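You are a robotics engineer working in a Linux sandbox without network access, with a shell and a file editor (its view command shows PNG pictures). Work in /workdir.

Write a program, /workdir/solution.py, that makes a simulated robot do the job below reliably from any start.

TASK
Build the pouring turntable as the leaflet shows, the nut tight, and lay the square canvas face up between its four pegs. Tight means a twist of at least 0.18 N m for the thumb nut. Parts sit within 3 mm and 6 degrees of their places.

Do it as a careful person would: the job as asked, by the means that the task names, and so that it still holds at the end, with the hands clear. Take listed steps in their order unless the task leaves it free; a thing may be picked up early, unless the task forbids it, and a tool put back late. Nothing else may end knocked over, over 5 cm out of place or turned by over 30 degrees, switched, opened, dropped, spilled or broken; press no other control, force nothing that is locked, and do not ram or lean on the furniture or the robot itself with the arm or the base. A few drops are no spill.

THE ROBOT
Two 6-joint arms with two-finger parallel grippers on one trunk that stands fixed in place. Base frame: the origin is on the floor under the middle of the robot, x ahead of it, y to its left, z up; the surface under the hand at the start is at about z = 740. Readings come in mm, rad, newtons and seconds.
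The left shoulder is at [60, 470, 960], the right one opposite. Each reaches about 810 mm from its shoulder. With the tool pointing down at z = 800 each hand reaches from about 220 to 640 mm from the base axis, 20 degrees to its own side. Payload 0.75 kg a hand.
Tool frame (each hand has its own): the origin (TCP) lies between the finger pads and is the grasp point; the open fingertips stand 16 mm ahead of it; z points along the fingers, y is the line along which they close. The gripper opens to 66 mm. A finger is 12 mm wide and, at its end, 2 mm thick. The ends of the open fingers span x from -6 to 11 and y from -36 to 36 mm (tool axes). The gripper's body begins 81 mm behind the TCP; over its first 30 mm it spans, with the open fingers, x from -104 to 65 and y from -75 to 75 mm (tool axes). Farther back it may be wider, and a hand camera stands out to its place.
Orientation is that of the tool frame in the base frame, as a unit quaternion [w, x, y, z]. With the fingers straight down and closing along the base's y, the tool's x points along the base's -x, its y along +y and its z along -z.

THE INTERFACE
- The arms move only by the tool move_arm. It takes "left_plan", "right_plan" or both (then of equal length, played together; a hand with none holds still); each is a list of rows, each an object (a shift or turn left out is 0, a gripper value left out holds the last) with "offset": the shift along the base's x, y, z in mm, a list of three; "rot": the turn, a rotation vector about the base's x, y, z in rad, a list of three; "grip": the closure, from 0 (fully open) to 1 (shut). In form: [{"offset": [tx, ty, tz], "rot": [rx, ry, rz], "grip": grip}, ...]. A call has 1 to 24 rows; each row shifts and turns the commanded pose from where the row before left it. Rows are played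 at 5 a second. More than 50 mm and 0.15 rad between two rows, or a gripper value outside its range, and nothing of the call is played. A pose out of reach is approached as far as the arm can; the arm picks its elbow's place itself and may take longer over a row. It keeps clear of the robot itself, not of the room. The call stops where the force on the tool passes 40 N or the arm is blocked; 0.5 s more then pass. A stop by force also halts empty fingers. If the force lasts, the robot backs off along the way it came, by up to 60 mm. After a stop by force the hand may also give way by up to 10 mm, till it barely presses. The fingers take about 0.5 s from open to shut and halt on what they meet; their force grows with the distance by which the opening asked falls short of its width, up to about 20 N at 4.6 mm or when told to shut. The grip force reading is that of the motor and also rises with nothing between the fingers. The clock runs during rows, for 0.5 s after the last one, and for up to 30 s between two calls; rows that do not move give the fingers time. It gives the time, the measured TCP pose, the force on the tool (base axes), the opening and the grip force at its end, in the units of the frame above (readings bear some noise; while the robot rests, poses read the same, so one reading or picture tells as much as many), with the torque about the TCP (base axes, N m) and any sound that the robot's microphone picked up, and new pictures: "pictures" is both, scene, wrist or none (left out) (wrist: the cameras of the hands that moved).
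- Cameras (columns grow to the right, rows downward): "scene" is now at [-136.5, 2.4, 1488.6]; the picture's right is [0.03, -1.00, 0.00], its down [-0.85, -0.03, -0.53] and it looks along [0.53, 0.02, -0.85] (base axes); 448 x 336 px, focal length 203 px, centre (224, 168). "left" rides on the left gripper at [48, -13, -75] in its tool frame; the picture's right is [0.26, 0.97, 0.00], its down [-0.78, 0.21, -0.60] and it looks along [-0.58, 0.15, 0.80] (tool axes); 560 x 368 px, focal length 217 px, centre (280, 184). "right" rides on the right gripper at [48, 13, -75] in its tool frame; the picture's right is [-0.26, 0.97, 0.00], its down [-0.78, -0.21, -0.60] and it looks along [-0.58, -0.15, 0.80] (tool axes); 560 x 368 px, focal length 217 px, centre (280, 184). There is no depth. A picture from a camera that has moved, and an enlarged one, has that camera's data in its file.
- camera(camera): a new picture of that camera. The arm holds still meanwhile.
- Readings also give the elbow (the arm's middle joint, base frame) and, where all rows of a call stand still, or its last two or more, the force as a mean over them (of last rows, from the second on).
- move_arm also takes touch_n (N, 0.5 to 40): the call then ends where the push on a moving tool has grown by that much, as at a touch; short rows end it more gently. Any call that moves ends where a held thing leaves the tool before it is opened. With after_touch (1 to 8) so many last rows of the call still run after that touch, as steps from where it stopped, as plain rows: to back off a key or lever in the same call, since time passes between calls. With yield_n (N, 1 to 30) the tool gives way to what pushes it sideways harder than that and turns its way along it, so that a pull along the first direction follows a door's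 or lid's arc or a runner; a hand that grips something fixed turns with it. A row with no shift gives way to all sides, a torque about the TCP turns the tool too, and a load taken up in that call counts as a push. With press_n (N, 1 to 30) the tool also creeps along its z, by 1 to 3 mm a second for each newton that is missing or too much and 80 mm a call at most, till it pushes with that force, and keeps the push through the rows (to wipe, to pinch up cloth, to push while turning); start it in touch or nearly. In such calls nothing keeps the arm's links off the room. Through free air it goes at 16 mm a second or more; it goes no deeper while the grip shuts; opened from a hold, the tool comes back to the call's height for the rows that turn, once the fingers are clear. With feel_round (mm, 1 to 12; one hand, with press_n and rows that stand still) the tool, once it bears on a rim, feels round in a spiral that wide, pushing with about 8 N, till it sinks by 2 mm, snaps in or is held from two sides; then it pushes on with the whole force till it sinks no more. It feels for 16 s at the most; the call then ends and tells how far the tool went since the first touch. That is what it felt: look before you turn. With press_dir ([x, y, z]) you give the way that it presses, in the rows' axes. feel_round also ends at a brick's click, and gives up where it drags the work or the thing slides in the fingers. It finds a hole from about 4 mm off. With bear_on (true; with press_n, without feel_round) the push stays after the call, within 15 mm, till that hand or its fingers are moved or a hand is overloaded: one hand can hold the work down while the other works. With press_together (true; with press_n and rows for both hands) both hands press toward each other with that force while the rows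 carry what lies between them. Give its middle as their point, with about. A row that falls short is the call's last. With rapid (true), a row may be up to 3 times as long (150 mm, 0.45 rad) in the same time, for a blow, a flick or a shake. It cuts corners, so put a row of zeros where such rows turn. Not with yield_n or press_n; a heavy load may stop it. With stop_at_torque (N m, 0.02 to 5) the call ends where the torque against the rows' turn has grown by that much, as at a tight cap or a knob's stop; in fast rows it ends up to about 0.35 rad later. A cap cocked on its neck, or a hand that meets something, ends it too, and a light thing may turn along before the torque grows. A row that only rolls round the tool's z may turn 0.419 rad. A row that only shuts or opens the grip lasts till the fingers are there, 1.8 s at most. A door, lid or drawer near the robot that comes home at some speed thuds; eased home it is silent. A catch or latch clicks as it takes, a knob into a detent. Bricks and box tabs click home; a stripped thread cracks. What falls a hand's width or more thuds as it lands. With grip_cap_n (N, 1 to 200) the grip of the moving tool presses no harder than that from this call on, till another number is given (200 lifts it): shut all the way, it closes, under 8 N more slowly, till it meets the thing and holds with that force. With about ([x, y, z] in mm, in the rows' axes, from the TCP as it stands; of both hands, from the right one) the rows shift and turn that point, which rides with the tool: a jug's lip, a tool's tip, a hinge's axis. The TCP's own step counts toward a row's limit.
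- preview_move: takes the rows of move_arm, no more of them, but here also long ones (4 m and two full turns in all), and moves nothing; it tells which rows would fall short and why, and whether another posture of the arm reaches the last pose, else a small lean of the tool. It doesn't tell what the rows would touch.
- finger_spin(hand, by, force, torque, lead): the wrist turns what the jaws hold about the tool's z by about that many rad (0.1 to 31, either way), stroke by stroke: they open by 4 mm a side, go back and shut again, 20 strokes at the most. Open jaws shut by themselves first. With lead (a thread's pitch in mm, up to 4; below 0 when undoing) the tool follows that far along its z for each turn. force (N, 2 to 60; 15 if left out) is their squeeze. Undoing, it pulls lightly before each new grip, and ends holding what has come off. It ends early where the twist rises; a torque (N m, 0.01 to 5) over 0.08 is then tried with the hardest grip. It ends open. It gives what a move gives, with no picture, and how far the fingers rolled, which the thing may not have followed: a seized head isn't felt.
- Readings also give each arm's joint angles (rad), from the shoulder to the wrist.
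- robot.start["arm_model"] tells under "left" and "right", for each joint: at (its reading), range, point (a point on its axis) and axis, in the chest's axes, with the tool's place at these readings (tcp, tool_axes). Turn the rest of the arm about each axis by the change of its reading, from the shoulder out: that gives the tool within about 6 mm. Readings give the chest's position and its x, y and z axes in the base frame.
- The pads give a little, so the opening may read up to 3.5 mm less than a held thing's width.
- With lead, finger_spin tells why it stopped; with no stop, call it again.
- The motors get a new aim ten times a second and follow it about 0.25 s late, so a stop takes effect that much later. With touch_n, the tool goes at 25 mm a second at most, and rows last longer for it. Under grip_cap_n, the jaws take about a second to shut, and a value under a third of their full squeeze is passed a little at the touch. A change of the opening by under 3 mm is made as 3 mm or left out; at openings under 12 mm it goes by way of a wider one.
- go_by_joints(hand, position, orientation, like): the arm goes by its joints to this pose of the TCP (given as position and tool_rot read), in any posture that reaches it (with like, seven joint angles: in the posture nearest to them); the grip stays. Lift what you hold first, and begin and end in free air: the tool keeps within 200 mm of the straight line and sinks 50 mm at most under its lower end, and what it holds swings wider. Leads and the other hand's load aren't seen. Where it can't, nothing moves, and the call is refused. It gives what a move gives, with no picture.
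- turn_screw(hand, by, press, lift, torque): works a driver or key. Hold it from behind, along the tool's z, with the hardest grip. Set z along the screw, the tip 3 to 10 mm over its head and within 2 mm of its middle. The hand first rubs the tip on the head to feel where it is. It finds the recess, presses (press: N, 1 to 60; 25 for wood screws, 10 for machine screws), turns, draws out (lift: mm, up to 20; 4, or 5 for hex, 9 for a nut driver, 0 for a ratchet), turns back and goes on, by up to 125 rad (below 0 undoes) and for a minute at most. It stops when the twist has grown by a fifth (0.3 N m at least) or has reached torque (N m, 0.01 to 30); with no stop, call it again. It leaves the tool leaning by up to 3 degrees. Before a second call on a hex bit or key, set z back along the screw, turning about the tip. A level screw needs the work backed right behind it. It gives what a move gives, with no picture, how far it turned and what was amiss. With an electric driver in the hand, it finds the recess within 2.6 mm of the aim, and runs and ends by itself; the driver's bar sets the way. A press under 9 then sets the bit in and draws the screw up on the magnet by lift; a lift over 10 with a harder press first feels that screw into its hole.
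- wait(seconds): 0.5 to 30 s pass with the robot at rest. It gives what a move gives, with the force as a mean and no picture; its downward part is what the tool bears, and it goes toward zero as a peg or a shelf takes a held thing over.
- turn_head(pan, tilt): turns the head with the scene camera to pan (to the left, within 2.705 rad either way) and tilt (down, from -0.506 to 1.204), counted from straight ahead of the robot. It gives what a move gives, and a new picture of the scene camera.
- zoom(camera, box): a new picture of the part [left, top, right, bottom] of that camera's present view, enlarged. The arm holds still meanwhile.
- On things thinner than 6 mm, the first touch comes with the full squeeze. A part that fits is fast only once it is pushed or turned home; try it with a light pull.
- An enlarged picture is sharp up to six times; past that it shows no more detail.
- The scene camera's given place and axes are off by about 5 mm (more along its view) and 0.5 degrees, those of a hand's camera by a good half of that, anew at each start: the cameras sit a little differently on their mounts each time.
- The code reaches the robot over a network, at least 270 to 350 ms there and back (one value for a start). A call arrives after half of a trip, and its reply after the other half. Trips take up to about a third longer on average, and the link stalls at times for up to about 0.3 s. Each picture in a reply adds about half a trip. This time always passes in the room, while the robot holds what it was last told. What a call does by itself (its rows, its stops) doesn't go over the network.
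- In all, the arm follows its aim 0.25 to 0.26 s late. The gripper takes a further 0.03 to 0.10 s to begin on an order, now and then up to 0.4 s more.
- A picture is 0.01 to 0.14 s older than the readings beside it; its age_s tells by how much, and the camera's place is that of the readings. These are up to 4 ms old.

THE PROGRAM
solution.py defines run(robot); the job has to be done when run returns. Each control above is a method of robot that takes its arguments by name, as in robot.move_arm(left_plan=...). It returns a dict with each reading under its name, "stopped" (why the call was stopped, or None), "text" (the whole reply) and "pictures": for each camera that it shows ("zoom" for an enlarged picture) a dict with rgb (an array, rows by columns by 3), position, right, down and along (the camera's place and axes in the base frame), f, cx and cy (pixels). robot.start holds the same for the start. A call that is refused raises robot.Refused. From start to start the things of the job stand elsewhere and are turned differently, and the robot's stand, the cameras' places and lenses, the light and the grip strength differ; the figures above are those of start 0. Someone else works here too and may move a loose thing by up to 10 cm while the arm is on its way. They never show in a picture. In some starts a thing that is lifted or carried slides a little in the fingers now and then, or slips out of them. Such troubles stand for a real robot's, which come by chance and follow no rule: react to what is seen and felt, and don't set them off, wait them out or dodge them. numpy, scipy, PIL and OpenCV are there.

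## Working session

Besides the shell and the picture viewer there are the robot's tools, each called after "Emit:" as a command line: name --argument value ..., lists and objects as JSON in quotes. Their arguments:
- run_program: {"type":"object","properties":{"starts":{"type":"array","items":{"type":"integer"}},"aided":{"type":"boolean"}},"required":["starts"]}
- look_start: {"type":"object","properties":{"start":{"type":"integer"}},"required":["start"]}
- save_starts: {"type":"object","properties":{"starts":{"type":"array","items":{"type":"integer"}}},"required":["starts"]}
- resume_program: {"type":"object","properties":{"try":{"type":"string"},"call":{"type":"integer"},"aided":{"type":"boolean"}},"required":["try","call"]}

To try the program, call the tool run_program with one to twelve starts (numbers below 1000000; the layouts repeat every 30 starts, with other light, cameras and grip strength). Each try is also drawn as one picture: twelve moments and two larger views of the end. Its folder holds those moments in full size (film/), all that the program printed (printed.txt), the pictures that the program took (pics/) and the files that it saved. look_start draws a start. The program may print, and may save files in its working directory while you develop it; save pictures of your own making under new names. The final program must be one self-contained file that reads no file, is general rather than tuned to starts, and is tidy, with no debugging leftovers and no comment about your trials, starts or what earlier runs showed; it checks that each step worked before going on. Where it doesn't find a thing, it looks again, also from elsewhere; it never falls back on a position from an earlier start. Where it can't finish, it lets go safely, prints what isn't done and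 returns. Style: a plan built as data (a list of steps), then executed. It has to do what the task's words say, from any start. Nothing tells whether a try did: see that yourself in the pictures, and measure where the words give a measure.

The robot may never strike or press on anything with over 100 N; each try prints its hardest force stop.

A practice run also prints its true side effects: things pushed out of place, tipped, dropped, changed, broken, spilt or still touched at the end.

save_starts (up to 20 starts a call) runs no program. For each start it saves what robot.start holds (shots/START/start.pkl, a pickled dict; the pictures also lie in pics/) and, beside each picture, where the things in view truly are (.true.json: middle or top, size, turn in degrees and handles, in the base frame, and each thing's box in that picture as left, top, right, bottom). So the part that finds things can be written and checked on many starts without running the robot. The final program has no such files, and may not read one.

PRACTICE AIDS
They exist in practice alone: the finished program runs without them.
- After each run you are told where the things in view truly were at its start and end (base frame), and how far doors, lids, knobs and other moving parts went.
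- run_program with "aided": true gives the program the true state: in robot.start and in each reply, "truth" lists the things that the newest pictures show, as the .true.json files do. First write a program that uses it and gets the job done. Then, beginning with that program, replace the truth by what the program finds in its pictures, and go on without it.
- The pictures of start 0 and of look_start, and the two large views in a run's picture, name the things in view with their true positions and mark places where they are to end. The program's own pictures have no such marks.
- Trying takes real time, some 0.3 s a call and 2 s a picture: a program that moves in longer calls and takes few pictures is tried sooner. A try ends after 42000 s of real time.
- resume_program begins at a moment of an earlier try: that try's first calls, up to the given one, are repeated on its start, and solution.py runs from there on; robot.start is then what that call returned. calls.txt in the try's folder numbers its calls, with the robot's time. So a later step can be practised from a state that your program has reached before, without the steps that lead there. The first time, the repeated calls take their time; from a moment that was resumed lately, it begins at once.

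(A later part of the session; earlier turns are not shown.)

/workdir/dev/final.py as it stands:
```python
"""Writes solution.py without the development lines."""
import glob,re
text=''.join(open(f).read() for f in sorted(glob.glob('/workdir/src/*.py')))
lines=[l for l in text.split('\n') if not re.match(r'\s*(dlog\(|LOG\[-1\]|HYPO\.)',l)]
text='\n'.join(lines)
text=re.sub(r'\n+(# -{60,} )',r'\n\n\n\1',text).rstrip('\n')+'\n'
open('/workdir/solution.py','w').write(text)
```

```bash
cd /workdir && sed -n 1,72p runs/107_start184/log.txt | cut -c1-200; echo; sed -n 58,95p runs/107_start1144/log.txt | cut -c1-220
```

```text
== find the parts 
#6 pic4 scene: 
#6 pic4 scene: 
#6 pic4 scene: 
  merit 0.91 tilt 0
  discover canvas [410. 239. 780.] (-4.9,-13.8,0.5)
  merit 0.51 tilt 0
  discover foot [293.  30. 740.] (-5.7,-11.5,0.0)
  merit 0.83 tilt 0
  discover leaflet [576.  13. 740.] 
   slid blue arm -100 [0.12 0.29 0.26] (-16.7,90.0,-0.0)
   slid blue arm -100 [0.02 0.02 0.02] (1.8,-112.1,-0.0)
  merit 0.82 tilt 0
  discover blue arm [ 272. -213.  740.] (-7.9,-10.1,-0.0) (0, 0):0.82
  discover pink arm None  
  merit 0.85 tilt 0
  discover peg block [ 344. -215.  740.] (-9.9,-10.1,0.0)
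  merit 0.83 tilt 0
  discover washer board [ 473. -137.  740.] (-9.1,-10.5,-4.0)
  merit 0.8 tilt 0
  discover hub [419.  90. 740.] (-7.5,-10.0,0.5) (0, 0):0.80 (0, 2):0.54 (0, 3):0.56
  discover bearing None  
  merit 0.73 tilt 0
  discover peg [ 351. -133.  744.] (-8.8,-9.9,-0.0) (4, 0):0.73
  merit 0.73 tilt 0
  discover peg [ 346. -188.  744.] (-9.5,-9.6,-0.0) (4, 0):0.73
  merit 0.71 tilt 0
  discover peg [ 342. -243.  744.] (-10.2,-9.6,-0.0) (4, 0):0.71
  merit 0.73 tilt 0
  discover peg [ 304. -356.  740.] (-10.7,-10.0,-0.0) (0, 0):0.73 (0, 1):0.45 (0, 2):0.51 (0, 3):0.48
  merit 0.75 tilt 0
  discover nut [ 465. -181.  748.] (-8.8,-10.7,0.5) (8, 0):0.75
  merit 0.73 tilt 0
  discover washer [ 471. -107.  756.] (-8.9,-10.9,-0.0) (16, 0):0.73
#8 pic5 left: foot 0.73/0.5(-8.1,-9.2,0.0)
  discover pink arm None  
  merit 0.87 tilt 0
  discover bearing [203. 179. 740.] (-6.3,-6.7,0.5) (0, 0):0.87
#11 pic6 left: foot 0.68/0.8(-8.8,-7.9,0.0)
  discover pink arm None  
#14 pic7 left: 
  discover pink arm None  
#17 pic8 right: foot 0.71/0.5(-6.4,-6.3,0.1)
  merit 0.49 tilt 0
  discover pink arm [ 192. -187.  740.] (-7.4,-15.9,0.0) (0, 0):0.49
#20 pic9 right: foot 0.64/0.9(-4.3,-5.4,0.1)
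#23 pic10 right: 
  front 220
== put the thrust bearing on the spindle bearing
move bearing left 1.24 lean 0.15
#28 pic11 left: foot! 0.14/0.3(53.7,-36.3,0.1), *bearing 0.88/0.9(-3.3,-4.0,0.5)
#31 pic12 left: foot! 0.09/0.7(53.6,-36.3,0.1), *bearing 0.74/1.1(-3.5,-3.9,0.5)
   left [-0.21  0.11 -0.24]
#39 pic13 left: *foot! 0.08/0.9(53.5,-36.2,0.1), *bearing 0.77/0.8(-4.7,-5.4,1.4)
#40 pic14 left: pink arm 0.53/3.2, *foot! 0.10/0.7(53.9,-36.6,0.3), *bearing 0.77/0.2(-4.4,-6.4,1.9)
  discover foot None 
!! TROUBLE the foot is not where it should be
== recover
#48 pic18 scene: 
#48 pic18 scene: 
#48 pic18 scene: 
  merit 0.5 tilt 0
  discover foot [237.  68. 740.] (-3.9,-4.8,-0.0)
== put the thrust bearing on the spindle bearing
#50 pic19 left: *foot 0.55/1.5(-3.9,-6.1,0.1), *bearing 0.83/0.1(-3.2,-6.2,0.6)
#52 pic20 left: *foot 0.52/0.8(-3.9,-6.2,0.1), *bearing 0.83/0.2(-3.3,-6.1,0.4)
   lower 3 | 32.9 e0.6 F2 | 30.4 e0.7 F2 | 28.4 e0.6 F3 | 25.3 e0.4 F1 | 20.2 e0.2 F3 | 15.0 e0.4 F2 | 10.8 e0.6 F3 | 5.7 e0.1 F2 | 1.2 e0.4 F2 | -0.0 e0.3 F7
#67 pic21 left: *foot 0.73/1.3(-4.0,-6.2,0.2), *bearing 0.84/0.3(-4.2,-6.1,-0.2)
   miss [-0.23  0.11  0.13]
#71 pic22 left: *foot 0.68/0.8(-4.1,-5.7,0.2)
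#72 pic23 left: foot 0.68/1.4(-4.0,-5.7,0.2), *bearing 0.86/0.8(-4.4,-6.1,0.4)
   gauge bearing [0.86 0.86 0.85 0.34 0.   0.   0.   0.   0.   0.   0.   0.  ] [-0.13 -0.32  0.3 ] (-4.2,-6.0,-0.0)

#58 pic16 left: *foot 0.68/0.6(-0.3,-1.6,0.4)
#59 pic17 left: foot 0.64/1.5(-0.4,-1.5,0.3), *bearing 0.81/0.5(-0.4,-1.7,0.1)
   gauge bearing [0.81 0.81 0.81 0.81 0.   0.   0.   0.   0.   0.   0.   0.  ] [-0.04 -0.17  0.32] (-0.4,-1.7,0.1)
== put the hub on the spindle hub
#62 pic18 left: 
  merit 0.76 tilt 0
  discover hub [427.  99. 740.] (-0.1,-0.7,0.4) (0, 0):0.76 (0, 2):0.12! (0, 3):0.26
move hub left 0.3 lean 0.0
#66 pic20 left: foot 0.46/0.6(-0.4,-1.5,0.3), *hub! 0.02/0.3(-56.0,-20.7,0.4)
#67 pic21 left: *hub! 0.00/0.2(-56.1,-20.8,0.4)
  merit 0.59 tilt 0
  discover hub [484. 119. 740.] (0.8,-0.9,0.5) (0, 0):0.59 (0, 2):0.23 (0, 3):0.24
!! TROUBLE the hub is not where it should be
== recover
#76 pic25 scene: foot 0.72/1.1(-0.4,-1.7,0.3)
#76 pic25 scene: foot 0.66/0.8(-0.2,-1.8,0.3)
#76 pic25 scene: 
== put the hub on the spindle hub
#80 pic26 left: foot 0.54/1.2(-0.2,-1.5,0.4)
  merit 0.65 tilt 0
  discover hub [484. 119. 740.] (0.9,-1.1,0.6) (0, 0):0.65 (0, 2):0.11! (0, 3):0.25
move hub left 0.55 lean 0.15
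#85 pic28 left: *hub 0.72/0.8(1.0,-1.3,0.6)
#89 pic29 left: *hub 0.66/0.9(1.0,-1.3,0.6)
   left [-0.33  0.1  -0.78]
#96 pic30 left: *foot 0.72/0.3(-0.2,-1.7,0.4), *hub 0.60/0.4(0.5,-2.0,0.0)
#98 pic31 left: bearing! 0.19/0.2, *foot 0.71/0.8(-0.2,-1.7,0.4), *hub 0.53/0.4(-0.0,-2.6,-0.1)
   lower 2 | 21.8 e0.6 F2 | 18.8 e0.5 F2 | 18.5 e0.5 F5
   felt [-0.42 -0.01 -1.09]
   lower 2
#108 pic32 left: *foot 0.76/0.5(-0.2,-1.7,0.4), *hub 0.53/1.3(0.5,-2.2,-0.8)
   miss [-0.15 -0.23 -0.73]
#112 pic33 left: *foot 0.75/0.4(-0.3,-1.7,0.4)
#113 pic34 left: foot 0.72/1.0(-0.3,-1.7,0.4), *hub 0.55/1.3(0.7,-2.0,0.1)
   gauge hub [0.55 0.55 0.56 0.45 0.   0.   0.   0.  ] [-0.21 -0.03 -0.83] (0.7,-2.0,0.0)
```

View /workdir/runs/107_start1144/film.png

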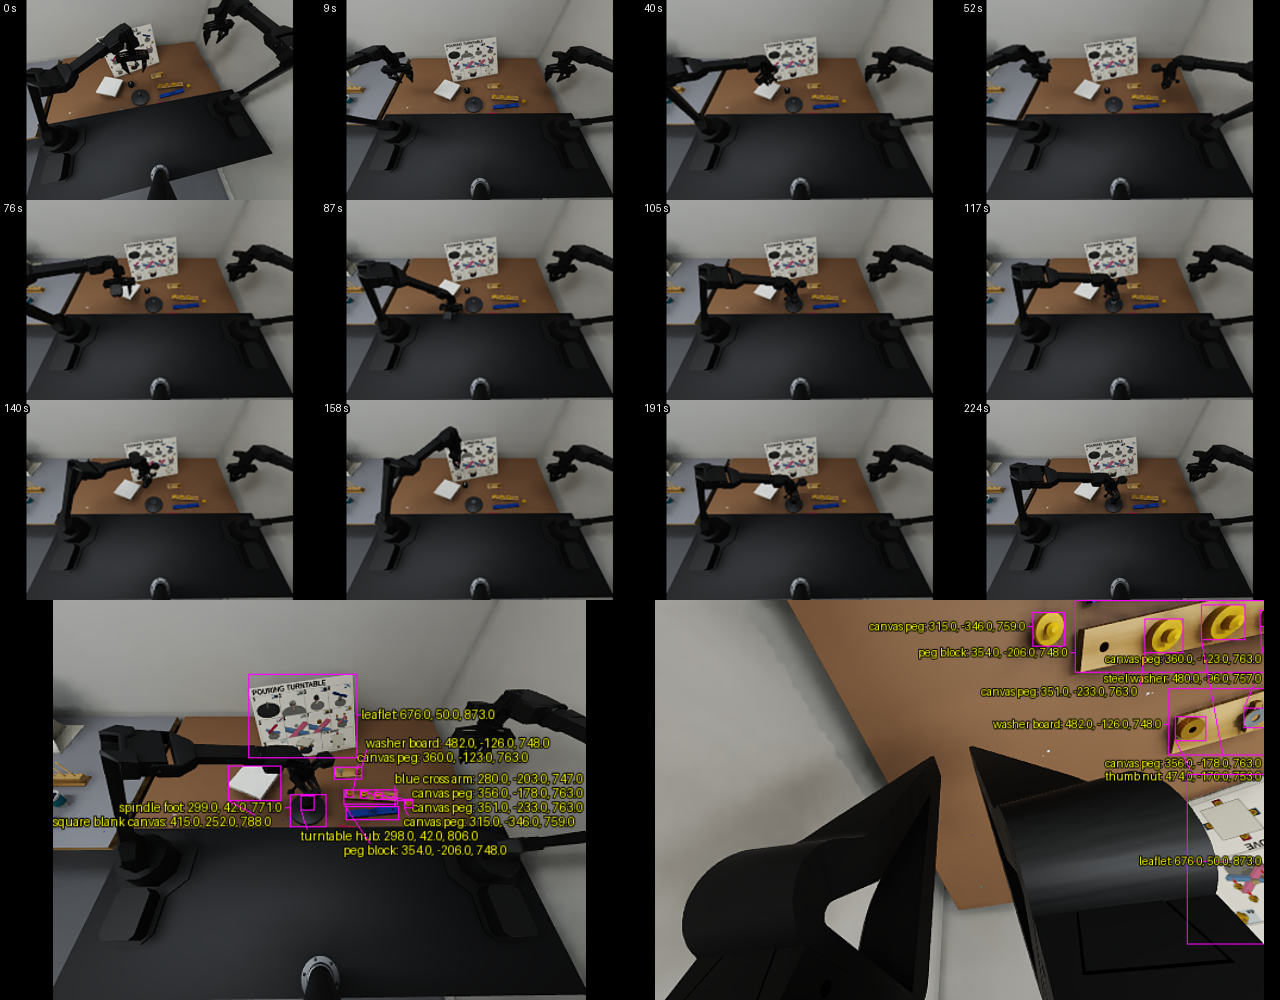

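```bash
cd /workdir && python3 dev/final.py && python3 dev/lint.py; python3 -c "import solution" && cp solution.py final_108.py && rm -rf src_108 && cp -r src src_108 && wc -l solution.py && grep -nE "dlog|LOG|HYPO|open\(|pickle|truth|OVERLAY" solution.py; diff final_102.py solution.py; md5sum solution.py
```

```text
undefined set()
unused {'run'}
unused attrs set()
sample 280 {'eye'}
sample 294 {'eye'}
note 1101 {'given'}
2867 solution.py
1277a1278
> SURE = 0.6      # a fit that is poorer than this needs a closer look
1511a1513,1514
>             if on_edge and support is self["canvas"]:       # its stitched edge looks like a ring's rim
>                 continue
1534c1537
<                 room.distances(footprint(thing, T)).min() > -overlap and room.distances(apply(T, core)).min() > -2.5)
---
>                 room.distances(footprint(thing, T)).min() > -overlap and room.distances(apply(T, core)).min() > -2)
1551,1552c1554,1556
<                     leads.append((min(merit, 0.4) + 0.1 * bool(match), T))
<                     if match and merit > most and is_free(match.pose, 5):
---
>                     leads.append((merit + 0.1 if match else min(merit, 0.4), T))
>                     faint = thing.name in SMALL_PARTS and merit < SURE and not view.is_near(T)
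>                     if match and merit > most and not faint and is_free(match.pose, 5):
1564c1568
<             self.doubted[thing] = most < 0.6 or (not plain if self.calibrated else keyed and not whole)
---
>             self.doubted[thing] = most < SURE or (not plain if self.calibrated else keyed and not whole)
e05a67455b2b4a911909a858578b2d3b  solution.py
```

Emit:
run_program --starts '[210,211,212,213,214,215,216,217,218,219]' --aided false

```text
start 210: the program ran to its end; ended at 1028 s after 682 calls; force stops 0; side effects: none; picture: runs/108_start210/film.png
truly, at the start (base frame, mm): spindle foot middle [435.0, 88.0, 771.0], turned 36.0 degrees; thrust bearing middle [267.0, 98.0, 745.0], turned -167.0 degrees; turntable hub middle [245.0, 301.0, 765.0], turned -17.0 degrees; blue cross arm middle [273.0, -108.0, 747.0], turned 87.0 degrees; steel washer middle [459.0, -136.0, 757.0], turned -75.0 degrees; canvas peg middle [363.0, -133.0, 763.0], turned -101.0 degrees; canvas peg middle [353.0, -187.0, 763.0], turned -101.0 degrees; canvas peg middle [343.0, -241.0, 763.0], turned -101.0 degrees; canvas peg middle [333.0, -295.0, 763.0], turned -101.0 degrees; square blank canvas middle [424.0, 327.0, 788.0], turned -82.0 degrees; thumb nut middle [474.0, -189.0, 753.0], turned -75.0 degrees; peg block middle [348.0, -214.0, 748.0], turned -101.0 degrees; washer board middle [467.0, -165.0, 748.0], turned -75.0 degrees; canvas stand block middle [424.0, 327.0, 760.0], turned -82.0 degrees; leaflet middle [706.0, 123.0, 873.0], turned -102.0 degrees
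truly, at the end (base frame, mm): spindle foot middle [374.0, -18.0, 771.0], turned 30.0 degrees; turntable hub middle [374.0, -19.0, 806.0], turned -156.0 degrees; blue cross arm middle [373.0, -20.0, 816.0], turned 15.0 degrees; pink cross arm middle [373.0, -20.0, 816.0], turned -76.0 degrees; canvas peg middle [393.0, -99.0, 830.0], turned -44.0 degrees; canvas peg middle [294.0, -40.0, 830.0], turned -85.0 degrees; canvas peg middle [354.0, 60.0, 830.0], turned -162.0 degrees; canvas peg middle [452.0, 1.0, 830.0], turned 126.0 degrees; square blank canvas middle [372.0, -19.0, 844.0], turned -76.0 degrees; canvas stand block middle [424.0, 327.0, 760.0], turned -83.0 degrees; peg block middle [345.0, -218.0, 748.0], turned -102.0 degrees; washer board middle [467.0, -165.0, 748.0], turned -75.0 degrees
The nut is tight at 0.28 N m.
The turntable is built and the canvas lies on it.

start 211: the program ran to its end; ended at 1011 s after 621 calls; force stops 0; side effects: none; picture: runs/108_start211/film.png
truly, at the start (base frame, mm): spindle foot middle [344.0, -26.0, 771.0], turned -52.0 degrees; thrust bearing middle [523.0, -56.0, 745.0], turned -89.0 degrees; turntable hub middle [344.0, 352.0, 765.0], turned -14.0 degrees; blue cross arm middle [320.0, -379.0, 747.0], turned -89.0 degrees; pink cross arm middle [247.0, -329.0, 747.0], turned -87.0 degrees; canvas peg middle [385.0, -186.0, 763.0], turned -86.0 degrees; canvas peg middle [388.0, -240.0, 763.0], turned -86.0 degrees; canvas peg middle [392.0, -295.0, 763.0], turned -86.0 degrees; canvas peg middle [396.0, -350.0, 763.0], turned -86.0 degrees; square blank canvas middle [337.0, 189.0, 788.0], turned -84.0 degrees; thumb nut middle [563.0, -297.0, 753.0], turned -82.0 degrees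; canvas stand block middle [337.0, 189.0, 760.0], turned -84.0 degrees; peg block middle [390.0, -268.0, 748.0], turned -86.0 degrees; washer board middle [559.0, -273.0, 748.0], turned -82.0 degrees; leaflet middle [664.0, 65.0, 873.0], turned -91.0 degrees
truly, at the end (base frame, mm): spindle foot middle [344.0, -26.0, 771.0], turned -52.0 degrees; thrust bearing middle [345.0, -26.0, 775.0], turned -143.0 degrees; turntable hub middle [345.0, -26.0, 806.0], turned 21.0 degrees; blue cross arm middle [345.0, -25.0, 816.0], turned 117.0 degrees; pink cross arm middle [345.0, -25.0, 816.0], turned 27.0 degrees; steel washer middle [345.0, -26.0, 824.0], turned -58.0 degrees; canvas peg middle [382.0, -98.0, 830.0], turned -1.0 degrees; canvas peg middle [308.0, 48.0, 831.0], turned 105.0 degrees; canvas peg middle [272.0, -62.0, 830.0], turned -59.0 degrees; canvas peg middle [418.0, 11.0, 830.0], turned 106.0 degrees; square blank canvas middle [346.0, -26.0, 844.0], turned -63.0 degrees; thumb nut middle [345.0, -26.0, 830.0], turned 40.0 degrees; peg block middle [386.0, -270.0, 748.0], turned -86.0 degrees; canvas stand block middle [337.0, 189.0, 760.0], turned -84.0 degrees; washer board middle [559.0, -268.0, 748.0], turned -83.0 degrees
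The nut is tight at 0.32 N m.
The turntable is built and the canvas lies on it.

start 212: the program ran to its end; ended at 1184 s after 748 calls; force stops 0; side effects: none; picture: runs/108_start212/film.png
truly, at the start (base frame, mm): spindle foot middle [515.0, 95.0, 771.0], turned -102.0 degrees; thrust bearing middle [390.0, 299.0, 745.0], turned 8.0 degrees; turntable hub middle [310.0, 244.0, 765.0], turned -131.0 degrees; blue cross arm middle [369.0, -142.0, 747.0], turned -90.0 degrees; pink cross arm middle [296.0, -191.0, 747.0], turned -92.0 degrees; canvas peg middle [456.0, -74.0, 763.0], turned -96.0 degrees; canvas peg middle [450.0, -129.0, 763.0], turned -96.0 degrees; canvas peg middle [445.0, -183.0, 763.0], turned -96.0 degrees; canvas peg middle [456.0, -376.0, 759.0], turned -152.0 degrees; square blank canvas middle [520.0, 286.0, 788.0], turned -96.0 degrees; peg block middle [447.0, -156.0, 748.0], turned -96.0 degrees; canvas stand block middle [520.0, 286.0, 760.0], turned -96.0 degrees; washer board middle [604.0, -98.0, 748.0], turned -101.0 degrees; leaflet middle [765.0, -39.0, 873.0], turned -93.0 degrees
truly, at the end (base frame, mm): spindle foot middle [310.0, 44.0, 771.0], turned -104.0 degrees; thrust bearing middle [309.0, 44.0, 775.0], turned 140.0 degrees; turntable hub middle [309.0, 44.0, 806.0], turned -105.0 degrees; blue cross arm middle [310.0, 45.0, 816.0], turned 26.0 degrees; pink cross arm middle [310.0, 45.0, 816.0], turned 115.0 degrees; steel washer middle [310.0, 44.0, 824.0], turned 4.0 degrees; canvas peg middle [344.0, -30.0, 830.0], turned -23.0 degrees; canvas peg middle [276.0, 118.0, 830.0], turned -13.0 degrees; canvas peg middle [237.0, 8.0, 830.0], turned -55.0 degrees; canvas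 peg middle [383.0, 80.0, 830.0], turned -154.0 degrees; square blank canvas middle [309.0, 44.0, 844.0], turned -154.0 degrees; thumb nut middle [309.0, 44.0, 830.0], turned 5.0 degrees; canvas stand block middle [520.0, 286.0, 760.0], turned -96.0 degrees; peg block middle [444.0, -160.0, 748.0], turned -95.0 degrees
Trying to put the blue arm on the stud: the right hand was stopped: stopped in row 4 (right hand): the held thing left the tool; the commanded pose is now the measured one.
The nut is tight at 0.26 N m.
The turntable is built and the canvas lies on it.

start 213: the program ran to its end; ended at 1166 s after 716 calls; force stops 0; side effects: none; picture: runs/108_start213/film.png
truly, at the start (base frame, mm): spindle foot middle [507.0, -1.0, 771.0], turned -178.0 degrees; thrust bearing middle [593.0, 180.0, 745.0], turned -141.0 degrees; turntable hub middle [275.0, 92.0, 765.0], turned -22.0 degrees; blue cross arm middle [312.0, -251.0, 747.0], turned 91.0 degrees; pink cross arm middle [253.0, -190.0, 747.0], turned -88.0 degrees; steel washer middle [561.0, -141.0, 757.0], turned -122.0 degrees; canvas peg middle [388.0, -108.0, 763.0], turned -90.0 degrees; canvas peg middle [388.0, -163.0, 763.0], turned -90.0 degrees; canvas peg middle [388.0, -218.0, 763.0], turned -90.0 degrees; canvas peg middle [508.0, -278.0, 759.0], turned 54.0 degrees; square blank canvas middle [419.0, 258.0, 788.0], turned -79.0 degrees; thumb nut middle [548.0, -204.0, 753.0], turned -61.0 degrees; peg block middle [388.0, -190.0, 748.0], turned -90.0 degrees; canvas stand block middle [419.0, 258.0, 760.0], turned -79.0 degrees; washer board middle [545.0, -167.0, 748.0], turned -122.0 degrees; leaflet middle [759.0, 111.0, 873.0], turned -87.0 degrees
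truly, at the end (base frame, mm): spindle foot middle [321.0, 31.0, 771.0], turned -175.0 degrees; turntable hub middle [321.0, 31.0, 806.0], turned -113.0 degrees; blue cross arm middle [321.0, 32.0, 816.0], turned -153.0 degrees; pink cross arm middle [321.0, 32.0, 816.0], turned 117.0 degrees; steel washer middle [321.0, 31.0, 824.0], turned -65.0 degrees; canvas peg middle [283.0, 105.0, 830.0], turned -125.0 degrees; canvas peg middle [358.0, -41.0, 830.0], turned -17.0 degrees; canvas peg middle [248.0, -6.0, 830.0], turned -92.0 degrees; canvas peg middle [393.0, 70.0, 830.0], turned 36.0 degrees; square blank canvas middle [319.0, 32.0, 844.0], turned -62.0 degrees; canvas stand block middle [419.0, 258.0, 760.0], turned -79.0 degrees; peg block middle [387.0, -192.0, 748.0], turned -90.0 degrees; washer board middle [549.0, -174.0, 748.0], turned -122.0 degrees
Trying to set the thumb nut on the stud: the nut does not go into its place.
Trying to set the thumb nut on the stud: no nut is to be found.
The nut is tight at 0.26 N m.
The turntable is built and the canvas lies on it.

start 214: the program ran to its end; ended at 1174 s after 704 calls; force stops 0; side effects: none; picture: runs/108_start214/film.png
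truly, at the start (base frame, mm): spindle foot middle [299.0, 42.0, 771.0], turned 170.0 degrees; thrust bearing middle [209.0, 186.0, 745.0], turned -177.0 degrees; turntable hub middle [427.0, 100.0, 765.0], turned -170.0 degrees; blue cross arm middle [280.0, -203.0, 747.0], turned -84.0 degrees; steel washer middle [480.0, -96.0, 757.0], turned -86.0 degrees; canvas peg middle [360.0, -123.0, 763.0], turned -94.0 degrees; canvas peg middle [356.0, -178.0, 763.0], turned -94.0 degrees; canvas peg middle [352.0, -233.0, 763.0], turned -94.0 degrees; canvas peg middle [315.0, -346.0, 759.0], turned 127.0 degrees; square blank canvas middle [415.0, 253.0, 788.0], turned -115.0 degrees; thumb nut middle [474.0, -170.0, 753.0], turned 104.0 degrees; peg block middle [354.0, -205.0, 748.0], turned -94.0 degrees; washer board middle [482.0, -126.0, 748.0], turned -86.0 degrees
truly, at the end (base frame, mm): spindle foot middle [299.0, 43.0, 771.0], turned 170.0 degrees; thrust bearing middle [299.0, 43.0, 775.0], turned -98.0 degrees; turntable hub middle [299.0, 43.0, 806.0], turned 111.0 degrees; blue cross arm middle [299.0, 43.0, 816.0], turned 27.0 degrees; pink cross arm middle [299.0, 43.0, 816.0], turned -63.0 degrees; steel washer middle [299.0, 43.0, 824.0], turned -116.0 degrees; canvas peg middle [226.0, 6.0, 830.0], turned -107.0 degrees; canvas peg middle [263.0, 116.0, 830.0], turned 22.0 degrees; canvas peg middle [336.0, -30.0, 830.0], turned -15.0 degrees; canvas peg middle [372.0, 79.0, 830.0], turned -117.0 degrees; square blank canvas middle [299.0, 43.0, 844.0], turned -154.0 degrees; thumb nut middle [299.0, 43.0, 830.0], turned -80.0 degrees; canvas stand block middle [419.0, 251.0, 760.0], turned -117.0 degrees; peg block middle [351.0, -207.0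, 748.0], turned -97.0 degrees; washer board middle [482.0, -127.0, 748.0], turned -85.0 degrees
Trying to put the blue arm on the stud: the right hand was stopped: stopped in row 5 (right hand): the held thing left the tool; the commanded pose is now the measured one.
The nut is tight at 0.29 N m.
The turntable is built and the canvas lies on it.

start 215: the program ran to its end; ended at 2050 s after 1037 calls; force stops 0; side effects: none; picture: runs/108_start215/film.png
truly, at the start (base frame, mm): spindle foot middle [354.0, 31.0, 771.0], turned -78.0 degrees; thrust bearing middle [236.0, 296.0, 745.0], turned 44.0 degrees; turntable hub middle [216.0, 142.0, 765.0], turned -173.0 degrees; blue cross arm middle [262.0, -210.0, 747.0], turned 89.0 degrees; steel washer middle [497.0, -104.0, 757.0], turned -92.0 degrees; canvas peg middle [362.0, -115.0, 763.0], turned -103.0 degrees; canvas peg middle [349.0, -168.0, 763.0], turned -103.0 degrees; canvas peg middle [337.0, -222.0, 763.0], turned -103.0 degrees; canvas peg middle [324.0, -275.0, 763.0], turned -103.0 degrees; square blank canvas middle [391.0, 306.0, 788.0], turned -104.0 degrees; thumb nut middle [495.0, -159.0, 753.0], turned -92.0 degrees; peg block middle [343.0, -195.0, 748.0], turned -103.0 degrees; washer board middle [496.0, -134.0, 748.0], turned -92.0 degrees; canvas stand block middle [391.0, 306.0, 760.0], turned -104.0 degrees; leaflet middle [684.0, 45.0, 873.0], turned -83.0 degrees
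truly, at the end (base frame, mm): spindle foot middle [354.0, 31.0, 771.0], turned -78.0 degrees; turntable hub middle [354.0, 31.0, 806.0], turned -153.0 degrees; blue cross arm middle [354.0, 31.0, 816.0], turned -158.0 degrees; pink cross arm middle [354.0, 31.0, 816.0], turned 112.0 degrees; canvas peg middle [278.0, 0.0, 830.0], turned -83.0 degrees; canvas peg middle [429.0, 62.0, 830.0], turned 127.0 degrees; canvas peg middle [323.0, 106.0, 830.0], turned -12.0 degrees; square blank canvas middle [391.0, 306.0, 788.0], turned -104.0 degrees; thumb nut middle [354.0, 31.0, 830.0], turned -80.0 degrees; canvas stand block middle [391.0, 306.0, 760.0], turned -104.0 degrees; peg block middle [346.0, -194.0, 748.0], turned -105.0 degrees; washer board middle [495.0, -132.0, 748.0], turned -92.0 degrees
The nut is tight at 0.25 N m.
Trying to put a peg into the first hole of the blue arm: the peg did not stay in its place.
Trying to put a peg into the second hole of the pink arm: no peg is to be found.
Trying to put a peg into the second hole of the pink arm: the peg cannot be looked at.
Trying to put a peg into the second hole of the pink arm: no peg is to be found.
Trying to put a peg into the second hole of the pink arm: the peg cannot be looked at.
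Trying to put a peg into the second hole of the pink arm: no peg is to be found.
Trying to put a peg into the second hole of the pink arm: no peg is to be found.
Trying to put a peg into the second hole of the pink arm: no peg is to be found.
Trying to put a peg into the second hole of the pink arm: no peg is to be found.
Not done: put a peg into the second hole of the pink arm; lay the canvas between the pegs

start 216: the program ran to its end; ended at 1051 s after 633 calls; force stops 0; side effects: none; picture: runs/108_start216/film.png
truly, at the start (base frame, mm): spindle foot middle [361.0, 11.0, 771.0], turned -86.0 degrees; thrust bearing middle [284.0, 332.0, 745.0], turned -14.0 degrees; turntable hub middle [230.0, 147.0, 765.0], turned 124.0 degrees; blue cross arm middle [269.0, -238.0, 747.0], turned -86.0 degrees; steel washer middle [443.0, -156.0, 757.0], turned -91.0 degrees; canvas peg middle [349.0, -132.0, 763.0], turned -86.0 degrees; canvas peg middle [352.0, -187.0, 763.0], turned -86.0 degrees; canvas peg middle [355.0, -242.0, 763.0], turned -86.0 degrees; canvas peg middle [440.0, -373.0, 759.0], turned 158.0 degrees; square blank canvas middle [393.0, 249.0, 788.0], turned -79.0 degrees; thumb nut middle [442.0, -211.0, 753.0], turned -91.0 degrees; leaflet middle [627.0, 54.0, 873.0], turned -100.0 degrees; peg block middle [354.0, -214.0, 748.0], turned -86.0 degrees; canvas stand block middle [393.0, 249.0, 760.0], turned -79.0 degrees; washer board middle [442.0, -186.0, 748.0], turned -91.0 degrees
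truly, at the end (base frame, mm): spindle foot middle [361.0, 11.0, 771.0], turned -86.0 degrees; thrust bearing middle [361.0, 11.0, 775.0], turned 145.0 degrees; turntable hub middle [361.0, 11.0, 806.0], turned 111.0 degrees; blue cross arm middle [361.0, 12.0, 816.0], turned 20.0 degrees; pink cross arm middle [361.0, 12.0, 816.0], turned 110.0 degrees; steel washer middle [361.0, 11.0, 824.0], turned -56.0 degrees; canvas peg middle [285.0, -17.0, 830.0], turned -66.0 degrees; canvas peg middle [389.0, -66.0, 830.0], turned -81.0 degrees; canvas peg middle [333.0, 88.0, 830.0], turned 143.0 degrees; canvas peg middle [438.0, 40.0, 830.0], turned -90.0 degrees; square blank canvas middle [363.0, 11.0, 844.0], turned -70.0 degrees; thumb nut middle [361.0, 11.0, 830.0], turned 83.0 degrees; canvas stand block middle [393.0, 249.0, 760.0], turned -79.0 degrees; peg block middle [352.0, -217.0, 748.0], turned -86.0 degrees; washer board middle [442.0, -187.0, 748.0], turned -91.0 degrees
The nut is tight at 0.28 N m.
The turntable is built and the canvas lies on it.

start 217: the program ran to its end; ended at 1073 s after 678 calls; force stops 0; side effects: none; picture: runs/108_start217/film.png
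truly, at the start (base frame, mm): spindle foot middle [494.0, -16.0, 771.0], turned 106.0 degrees; thrust bearing middle [340.0, 126.0, 745.0], turned 94.0 degrees; turntable hub middle [249.0, 140.0, 765.0], turned -72.0 degrees; blue cross arm middle [330.0, -223.0, 747.0], turned -92.0 degrees; pink cross arm middle [357.0, -432.0, 747.0], turned 152.0 degrees; canvas peg middle [415.0, -165.0, 763.0], turned -91.0 degrees; canvas peg middle [414.0, -220.0, 763.0], turned -91.0 degrees; canvas peg middle [413.0, -275.0, 763.0], turned -91.0 degrees; canvas peg middle [412.0, -330.0, 763.0], turned -91.0 degrees; square blank canvas middle [475.0, 261.0, 788.0], turned -109.0 degrees; thumb nut middle [544.0, -243.0, 753.0], turned -107.0 degrees; peg block middle [413.0, -248.0, 748.0], turned -91.0 degrees; canvas stand block middle [475.0, 261.0, 760.0], turned -109.0 degrees; washer board middle [552.0, -219.0, 748.0], turned -107.0 degrees; leaflet middle [728.0, 110.0, 873.0], turned -81.0 degrees
truly, at the end (base frame, mm): spindle foot middle [387.0, -12.0, 771.0], turned 107.0 degrees; thrust bearing middle [387.0, -12.0, 775.0], turned -15.0 degrees; turntable hub middle [387.0, -12.0, 806.0], turned -145.0 degrees; blue cross arm middle [386.0, -12.0, 816.0], turned 23.0 degrees; pink cross arm middle [386.0, -13.0, 816.0], turned 112.0 degrees; steel washer middle [387.0, -12.0, 824.0], turned -90.0 degrees; canvas peg middle [461.0, 19.0, 830.0], turned -159.0 degrees; canvas peg middle [310.0, -44.0, 830.0], turned -52.0 degrees; canvas peg middle [355.0, 63.0, 830.0], turned 23.0 degrees; canvas peg middle [417.0, -89.0, 831.0], turned -53.0 degrees; square blank canvas middle [386.0, -12.0, 844.0], turned -158.0 degrees; thumb nut middle [387.0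, -12.0, 830.0], turned -138.0 degrees; peg block middle [410.0, -250.0, 748.0], turned -91.0 degrees; canvas stand block middle [477.0, 259.0, 760.0], turned -108.0 degrees; washer board middle [551.0, -219.0, 748.0], turned -107.0 degrees
The nut is tight at 0.27 N m.
The turntable is built and the canvas lies on it.

start 218: the program ran to its end; ended at 1090 s after 666 calls; force stops 0; side effects: none; picture: runs/108_start218/film.png
truly, at the start (base frame, mm): spindle foot middle [341.0, 27.0, 771.0], turned -83.0 degrees; thrust bearing middle [379.0, 201.0, 745.0], turned 112.0 degrees; turntable hub middle [272.0, 154.0, 765.0], turned -102.0 degrees; blue cross arm middle [271.0, -212.0, 747.0], turned -89.0 degrees; steel washer middle [492.0, -113.0, 757.0], turned -107.0 degrees; canvas peg middle [332.0, -110.0, 763.0], turned -87.0 degrees; canvas peg middle [335.0, -164.0, 763.0], turned -87.0 degrees; canvas peg middle [337.0, -219.0, 763.0], turned -87.0 degrees; canvas peg middle [321.0, -337.0, 759.0], turned 17.0 degrees; square blank canvas middle [390.0, 304.0, 788.0], turned -65.0 degrees; thumb nut middle [453.0, -157.0, 753.0], turned -174.0 degrees; peg block middle [336.0, -192.0, 748.0], turned -87.0 degrees; canvas stand block middle [390.0, 304.0, 760.0], turned -65.0 degrees; washer board middle [483.0, -142.0, 748.0], turned -107.0 degrees; leaflet middle [701.0, 172.0, 873.0], turned -83.0 degrees
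truly, at the end (base frame, mm): spindle foot middle [341.0, 27.0, 771.0], turned -83.0 degrees; thrust bearing middle [341.0, 27.0, 775.0], turned -156.0 degrees; turntable hub middle [341.0, 27.0, 806.0], turned -171.0 degrees; blue cross arm middle [341.0, 28.0, 816.0], turned 22.0 degrees; pink cross arm middle [341.0, 28.0, 816.0], turned 112.0 degrees; canvas peg middle [265.0, -3.0, 830.0], turned -83.0 degrees; canvas peg middle [310.0, 103.0, 830.0], turned -6.0 degrees; canvas peg middle [373.0, -48.0, 830.0], turned -79.0 degrees; canvas peg middle [417.0, 59.0, 830.0], turned -33.0 degrees; square blank canvas middle [341.0, 28.0, 844.0], turned -67.0 degrees; canvas stand block middle [389.0, 305.0, 760.0], turned -65.0 degrees; peg block middle [334.0, -193.0, 748.0], turned -87.0 degrees; washer board middle [480.0, -138.0, 748.0], turned -108.0 degrees; leaflet middle [701.0, 172.0, 873.0], turned -83.0 degrees
The nut is tight at 0.26 N m.
Trying to lay the canvas between the pegs: the canvas is not right down.
The turntable is built and the canvas lies on it.

start 219: the program ran to its end; ended at 1349 s after 845 calls; force stops 0; side effects: none; picture: runs/108_start219/film.png
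truly, at the start (base frame, mm): spindle foot middle [462.0, 21.0, 771.0], turned 62.0 degrees; thrust bearing middle [404.0, 161.0, 745.0], turned -53.0 degrees; turntable hub middle [309.0, 249.0, 765.0], turned 4.0 degrees; blue cross arm middle [313.0, -167.0, 747.0], turned -89.0 degrees; pink cross arm middle [259.0, -175.0, 747.0], turned -92.0 degrees; steel washer middle [542.0, -134.0, 757.0], turned -89.0 degrees; canvas peg middle [415.0, -133.0, 763.0], turned -95.0 degrees; canvas peg middle [410.0, -187.0, 763.0], turned -95.0 degrees; canvas peg middle [404.0, -242.0, 763.0], turned -95.0 degrees; canvas peg middle [458.0, -371.0, 759.0], turned -109.0 degrees; square blank canvas middle [463.0, 273.0, 788.0], turned -113.0 degrees; peg block middle [407.0, -215.0, 748.0], turned -95.0 degrees; washer board middle [542.0, -164.0, 748.0], turned -89.0 degrees
truly, at the end (base frame, mm): spindle foot middle [306.0, 27.0, 771.0], turned 60.0 degrees; thrust bearing middle [306.0, 27.0, 775.0], turned -166.0 degrees; turntable hub middle [306.0, 27.0, 806.0], turned 117.0 degrees; blue cross arm middle [306.0, 28.0, 816.0], turned 129.0 degrees; pink cross arm middle [306.0, 28.0, 816.0], turned 38.0 degrees; canvas peg middle [357.0, -36.0, 830.0], turned -85.0 degrees; canvas peg middle [242.0, -23.0, 830.0], turned -57.0 degrees; canvas peg middle [371.0, 79.0, 830.0], turned 169.0 degrees; canvas peg middle [255.0, 92.0, 830.0], turned 21.0 degrees; square blank canvas middle [306.0, 29.0, 844.0], turned -141.0 degrees; canvas stand block middle [463.0, 273.0, 760.0], turned -113.0 degrees; peg block middle [406.0, -217.0, 748.0], turned -95.0 degrees; washer board middle [540.0, -163.0, 748.0], turned -88.0 degrees
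The nut is tight at 0.27 N m.
Trying to put a peg into the first hole of the blue arm: the peg is not in the fingers.
Trying to put a peg into the first hole of the blue arm: the peg does not go into its place.
The turntable is built and the canvas lies on it.
```

```bash
cd /workdir && md5sum solution.py final_108.py && ls runs/108_start215 && ls runs/108_start215/pics | wc -l && cat runs/108_start215/printed.txt && wc -l runs/108_start215/calls.txt && grep -nE "stopped|left the tool|thud" runs/108_start215/calls.txt | cut -c1-200 | head -30; head -5 runs/108_start215/calls.txt
```

```text
e05a67455b2b4a911909a858578b2d3b  solution.py
e05a67455b2b4a911909a858578b2d3b  final_108.py
calls.txt
film
film.png
pics
printed.txt
solution.py
620
The nut is tight at 0.25 N m.
Trying to put a peg into the first hole of the blue arm: the peg did not stay in its place.
Trying to put a peg into the second hole of the pink arm: no peg is to be found.
Trying to put a peg into the second hole of the pink arm: the peg cannot be looked at.
Trying to put a peg into the second hole of the pink arm: no peg is to be found.
Trying to put a peg into the second hole of the pink arm: the peg cannot be looked at.
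Trying to put a peg into the second hole of the pink arm: no peg is to be found.
Trying to put a peg into the second hole of the pink arm: no peg is to be found.
Trying to put a peg into the second hole of the pink arm: no peg is to be found.
Trying to put a peg into the second hole of the pink arm: no peg is to be found.
Not done: put a peg into the second hole of the pink arm; lay the canvas between the pegs
1037 runs/108_start215/calls.txt
1 4.7 s move_arm
2 7.7 s move_arm
3 9.2 s turn_head
4 9.6 s zoom
5 10.1 s zoom
```

View /workdir/runs/108_start215/film.png

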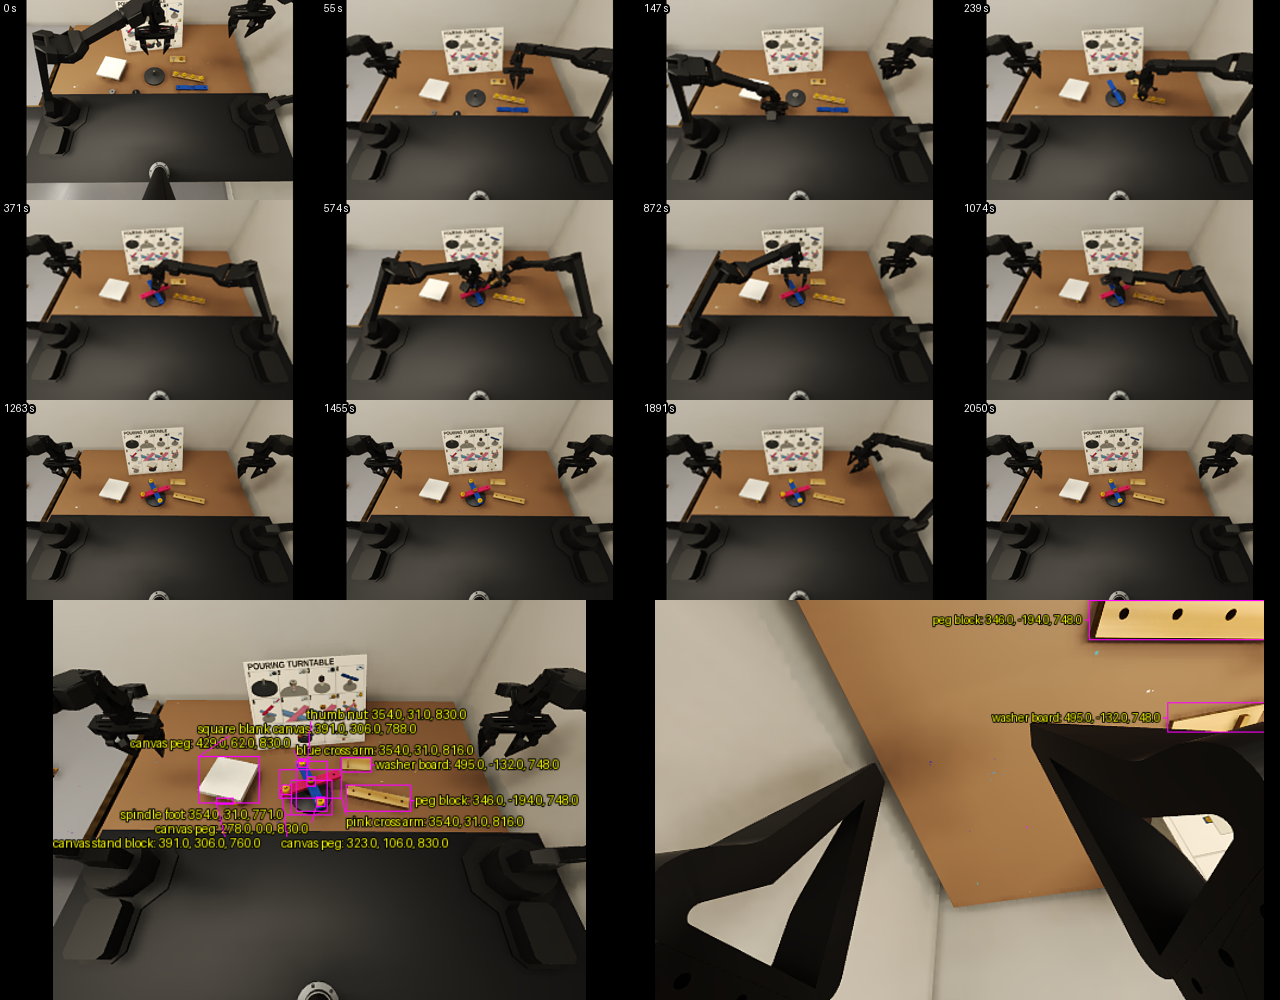

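```bash
cd /workdir && ls runs/108_start215/pics | grep png | tr '\n' ' ' | cut -c1-6000; echo; awk '{print $1,$2,$4}' runs/108_start215/calls.txt | sed -n 380,560p | tr '\n' ';'
```

```text
000_left.png 000_right.png 000_scene.png 004_scene.png 005_zoom.png 006_zoom.png 007_zoom.png 010_left.png 014_left.png 018_left.png 022_right.png 026_right.png 030_right.png 036_left.png 040_left.png 049_zoom.png 051_zoom.png 067_left.png 073_left.png 074_zoom.png 079_left.png 080_zoom.png 086_left.png 091_left.png 1000_zoom.png 1001_zoom.png 1002_zoom.png 1004_left.png 1006_left.png 1008_left.png 1010_left.png 1012_left.png 1014_left.png 1016_left.png 1018_left.png 1019_left.png 101_zoom.png 1020_zoom.png 1023_left.png 1025_left.png 1026_left.png 1027_zoom.png 1029_left.png 1032_right.png 1034_right.png 1036_right.png 1038_right.png 103_zoom.png 1041_right.png 1043_right.png 1046_right.png 1050_right.png 1051_zoom.png 1057_scene.png 1058_zoom.png 1059_zoom.png 1060_zoom.png 1062_left.png 1064_left.png 1066_left.png 1068_left.png 1070_left.png 1072_left.png 1075_left.png 1078_right.png 1080_right.png 1082_right.png 1084_right.png 1086_right.png 1088_right.png 1091_right.png 1095_right.png 1096_zoom.png 117_left.png 122_left.png 123_zoom.png 128_right.png 131_right.png 140_zoom.png 143_zoom.png 152_right.png 156_right.png 157_zoom.png 162_right.png 163_zoom.png 167_right.png 170_right.png 181_right.png 184_right.png 187_right.png 196_zoom.png 202_zoom.png 222_right.png 228_right.png 229_zoom.png 232_right.png 238_right.png 250_zoom.png 256_zoom.png 263_zoom.png 267_right.png 268_zoom.png 271_right.png 276_right.png 284_zoom.png 286_zoom.png 296_right.png 300_right.png 301_zoom.png 304_right.png 309_right.png 315_left.png 321_left.png 332_zoom.png 349_zoom.png 364_zoom.png 374_zoom.png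 393_zoom.png 415_zoom.png 444_zoom.png 471_left.png 472_zoom.png 481_right.png 486_right.png 490_right.png 499_zoom.png 502_zoom.png 516_right.png 522_right.png 527_right.png 528_zoom.png 534_left.png 535_zoom.png 541_scene.png 542_zoom.png 543_zoom.png 544_zoom.png 546_left.png 548_left.png 549_left.png 550_zoom.png 552_left.png 554_left.png 555_left.png 556_zoom.png 558_left.png 560_left.png 563_left.png 565_left.png 567_left.png 569_left.png 571_left.png 573_left.png 575_left.png 576_left.png 577_zoom.png 580_left.png 582_left.png 583_left.png 584_zoom.png 587_left.png 592_right.png 594_right.png 595_right.png 596_zoom.png 599_right.png 601_right.png 603_right.png 606_right.png 608_right.png 610_right.png 613_right.png 617_left.png 619_left.png 620_left.png 621_zoom.png 626_left.png 627_zoom.png 631_right.png 635_right.png 648_zoom.png 653_zoom.png 669_right.png 678_right.png 679_zoom.png 683_left.png 684_zoom.png 687_right.png 691_right.png 698_zoom.png 700_zoom.png 714_right.png 721_right.png 722_zoom.png 725_left.png 726_zoom.png 729_right.png 735_right.png 743_zoom.png 747_zoom.png 762_right.png 771_right.png 772_zoom.png 775_right.png 776_zoom.png 783_scene.png 784_zoom.png 785_zoom.png 786_zoom.png 789_left.png 791_left.png 792_left.png 793_zoom.png 798_scene.png 799_zoom.png 800_zoom.png 801_zoom.png 803_left.png 805_left.png 807_left.png 809_left.png 811_left.png 813_left.png 816_left.png 818_left.png 819_left.png 820_zoom.png 822_left.png 825_right.png 828_right.png 830_right.png 833_left.png 835_left.png 836_left.png 837_zoom.png 839_left.png 841_left.png 842_left.png 843_zoom.png 846_right.png 848_right.png 850_right.png 853_right.png 857_right.png 858_zoom.png 863_scene.png 864_zoom.png 865_zoom.png 866_zoom.png 869_left.png 871_left.png 872_left.png 873_zoom.png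 878_scene.png 879_zoom.png 880_zoom.png 881_zoom.png 884_left.png 886_left.png 887_left.png 888_zoom.png 891_left.png 893_left.png 895_left.png 897_left.png 899_left.png 901_left.png 903_left.png 905_left.png 906_left.png 907_zoom.png 910_left.png 914_right.png 916_right.png 918_right.png 920_right.png 922_right.png 924_right.png 927_right.png 930_right.png 931_zoom.png 936_scene.png 937_zoom.png 938_zoom.png 939_zoom.png 941_left.png 943_left.png 945_left.png 947_left.png 949_left.png 951_left.png 954_left.png 956_left.png 957_left.png 958_zoom.png 962_right.png 964_right.png 965_right.png 966_zoom.png 971_left.png 974_right.png 976_right.png 978_right.png 980_right.png 982_right.png 984_right.png 987_right.png 991_right.png 992_zoom.png 999_scene.png 

380 637.9 move_arm;381 639.4 move_arm;382 640.9 move_arm;383 642.4 move_arm;384 644.0 move_arm;385 645.5 move_arm;386 646.9 move_arm;387 648.5 move_arm;388 649.9 move_arm;389 651.4 move_arm;390 652.8 move_arm;391 654.2 move_arm;392 655.6 move_arm;393 657.0 move_arm;394 658.1 move_arm;395 659.5 move_arm;396 660.8 move_arm;397 666.6 move_arm;398 670.5 move_arm;399 670.8 zoom;400 672.2 move_arm;401 673.2 move_arm;402 674.2 move_arm;403 675.2 move_arm;404 676.3 move_arm;405 677.3 move_arm;406 678.3 move_arm;407 679.3 move_arm;408 680.3 move_arm;409 681.8 move_arm;410 683.2 move_arm;411 684.6 move_arm;412 686.1 move_arm;413 687.5 move_arm;414 688.6 move_arm;415 689.6 move_arm;416 690.6 move_arm;417 691.6 move_arm;418 692.6 move_arm;419 693.7 move_arm;420 694.7 move_arm;421 695.7 move_arm;422 696.7 move_arm;423 698.1 move_arm;424 700.0 move_arm;425 700.3 camera;426 701.0 zoom;427 702.3 move_arm;428 703.8 move_arm;429 708.6 move_arm;430 710.4 move_arm;431 712.1 move_arm;432 717.8 move_arm;433 722.6 move_arm;434 723.0 camera;435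 728.9 move_arm;436 731.1 move_arm;437 735.1 move_arm;438 738.9 move_arm;439 739.2 camera;440 740.8 move_arm;441 742.1 move_arm;442 743.1 move_arm;443 743.4 camera;444 744.7 move_arm;445 745.7 move_arm;446 746.8 move_arm;447 748.2 move_arm;448 750.1 move_arm;449 755.8 move_arm;450 758.0 move_arm;451 758.3 zoom;452 759.8 move_arm;453 761.0 move_arm;454 761.4 zoom;455 762.6 move_arm;456 763.6 move_arm;457 764.6 move_arm;458 765.7 move_arm;459 766.7 move_arm;460 767.7 move_arm;461 768.8 move_arm;462 769.8 move_arm;463 770.9 move_arm;464 772.0 move_arm;465 773.1 move_arm;466 774.1 move_arm;467 775.1 move_arm;468 775.5 camera;469 781.4 move_arm;470 783.2 move_arm;471 785.1 move_arm;472 786.1 move_arm;473 787.1 move_arm;474 787.5 camera;475 788.8 move_arm;476 791.1 move_arm;477 792.9 move_arm;478 793.3 camera;479 793.9 zoom;480 800.5 move_arm;481 803.1 move_arm;482 804.6 move_arm;483 810.2 move_arm;484 812.4 move_arm;485 812.8 camera;486 813.5 zoom;487 815.3 move_arm;488 816.3 move_arm;489 817.4 move_arm;490 823.0 move_arm;491 825.1 move_arm;492 826.5 turn_head;493 826.9 zoom;494 827.4 zoom;495 827.9 zoom;496 843.9 move_arm;497 844.5 camera;498 846.0 wait;499 846.3 camera;500 846.8 camera;501 847.4 zoom;502 851.6 move_arm;503 852.0 camera;504 853.5 wait;505 853.8 camera;506 854.3 camera;507 854.9 zoom;508 860.5 move_arm;509 860.8 camera;510 866.1 move_arm;511 866.5 camera;512 871.6 move_arm;513 871.9 camera;514 877.4 move_arm;515 877.7 camera;516 883.3 move_arm;517 883.6 camera;518 887.1 move_arm;519 887.4 camera;520 892.6 move_arm;521 893.0 camera;522 894.5 wait;523 894.8 camera;524 896.3 wait;525 896.6 camera;526 897.2 camera;527 897.8 zoom;528 906.5 move_arm;529 911.1 move_arm;530 911.6 camera;531 913.0 wait;532 913.4 camera;533 913.9 camera;534 914.4 zoom;535 920.0 move_arm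;536 920.3 camera;537 928.0 move_arm;538 929.5 move_arm;539 935.1 move_arm;540 936.2 move_arm;541 936.5 camera;542 938.0 wait;543 938.3 camera;544 938.9 camera;545 939.5 zoom;546 947.6 move_arm;547 949.4 move_arm;548 949.8 camera;549 956.3 move_arm;550 956.6 camera;551 962.4 move_arm;552 962.7 camera;553 968.4 move_arm;554 968.8 camera;555 974.2 move_arm;556 974.5 camera;557 978.1 move_arm;558 978.5 camera;559 985.3 move_arm;560 988.0 move_arm;
```

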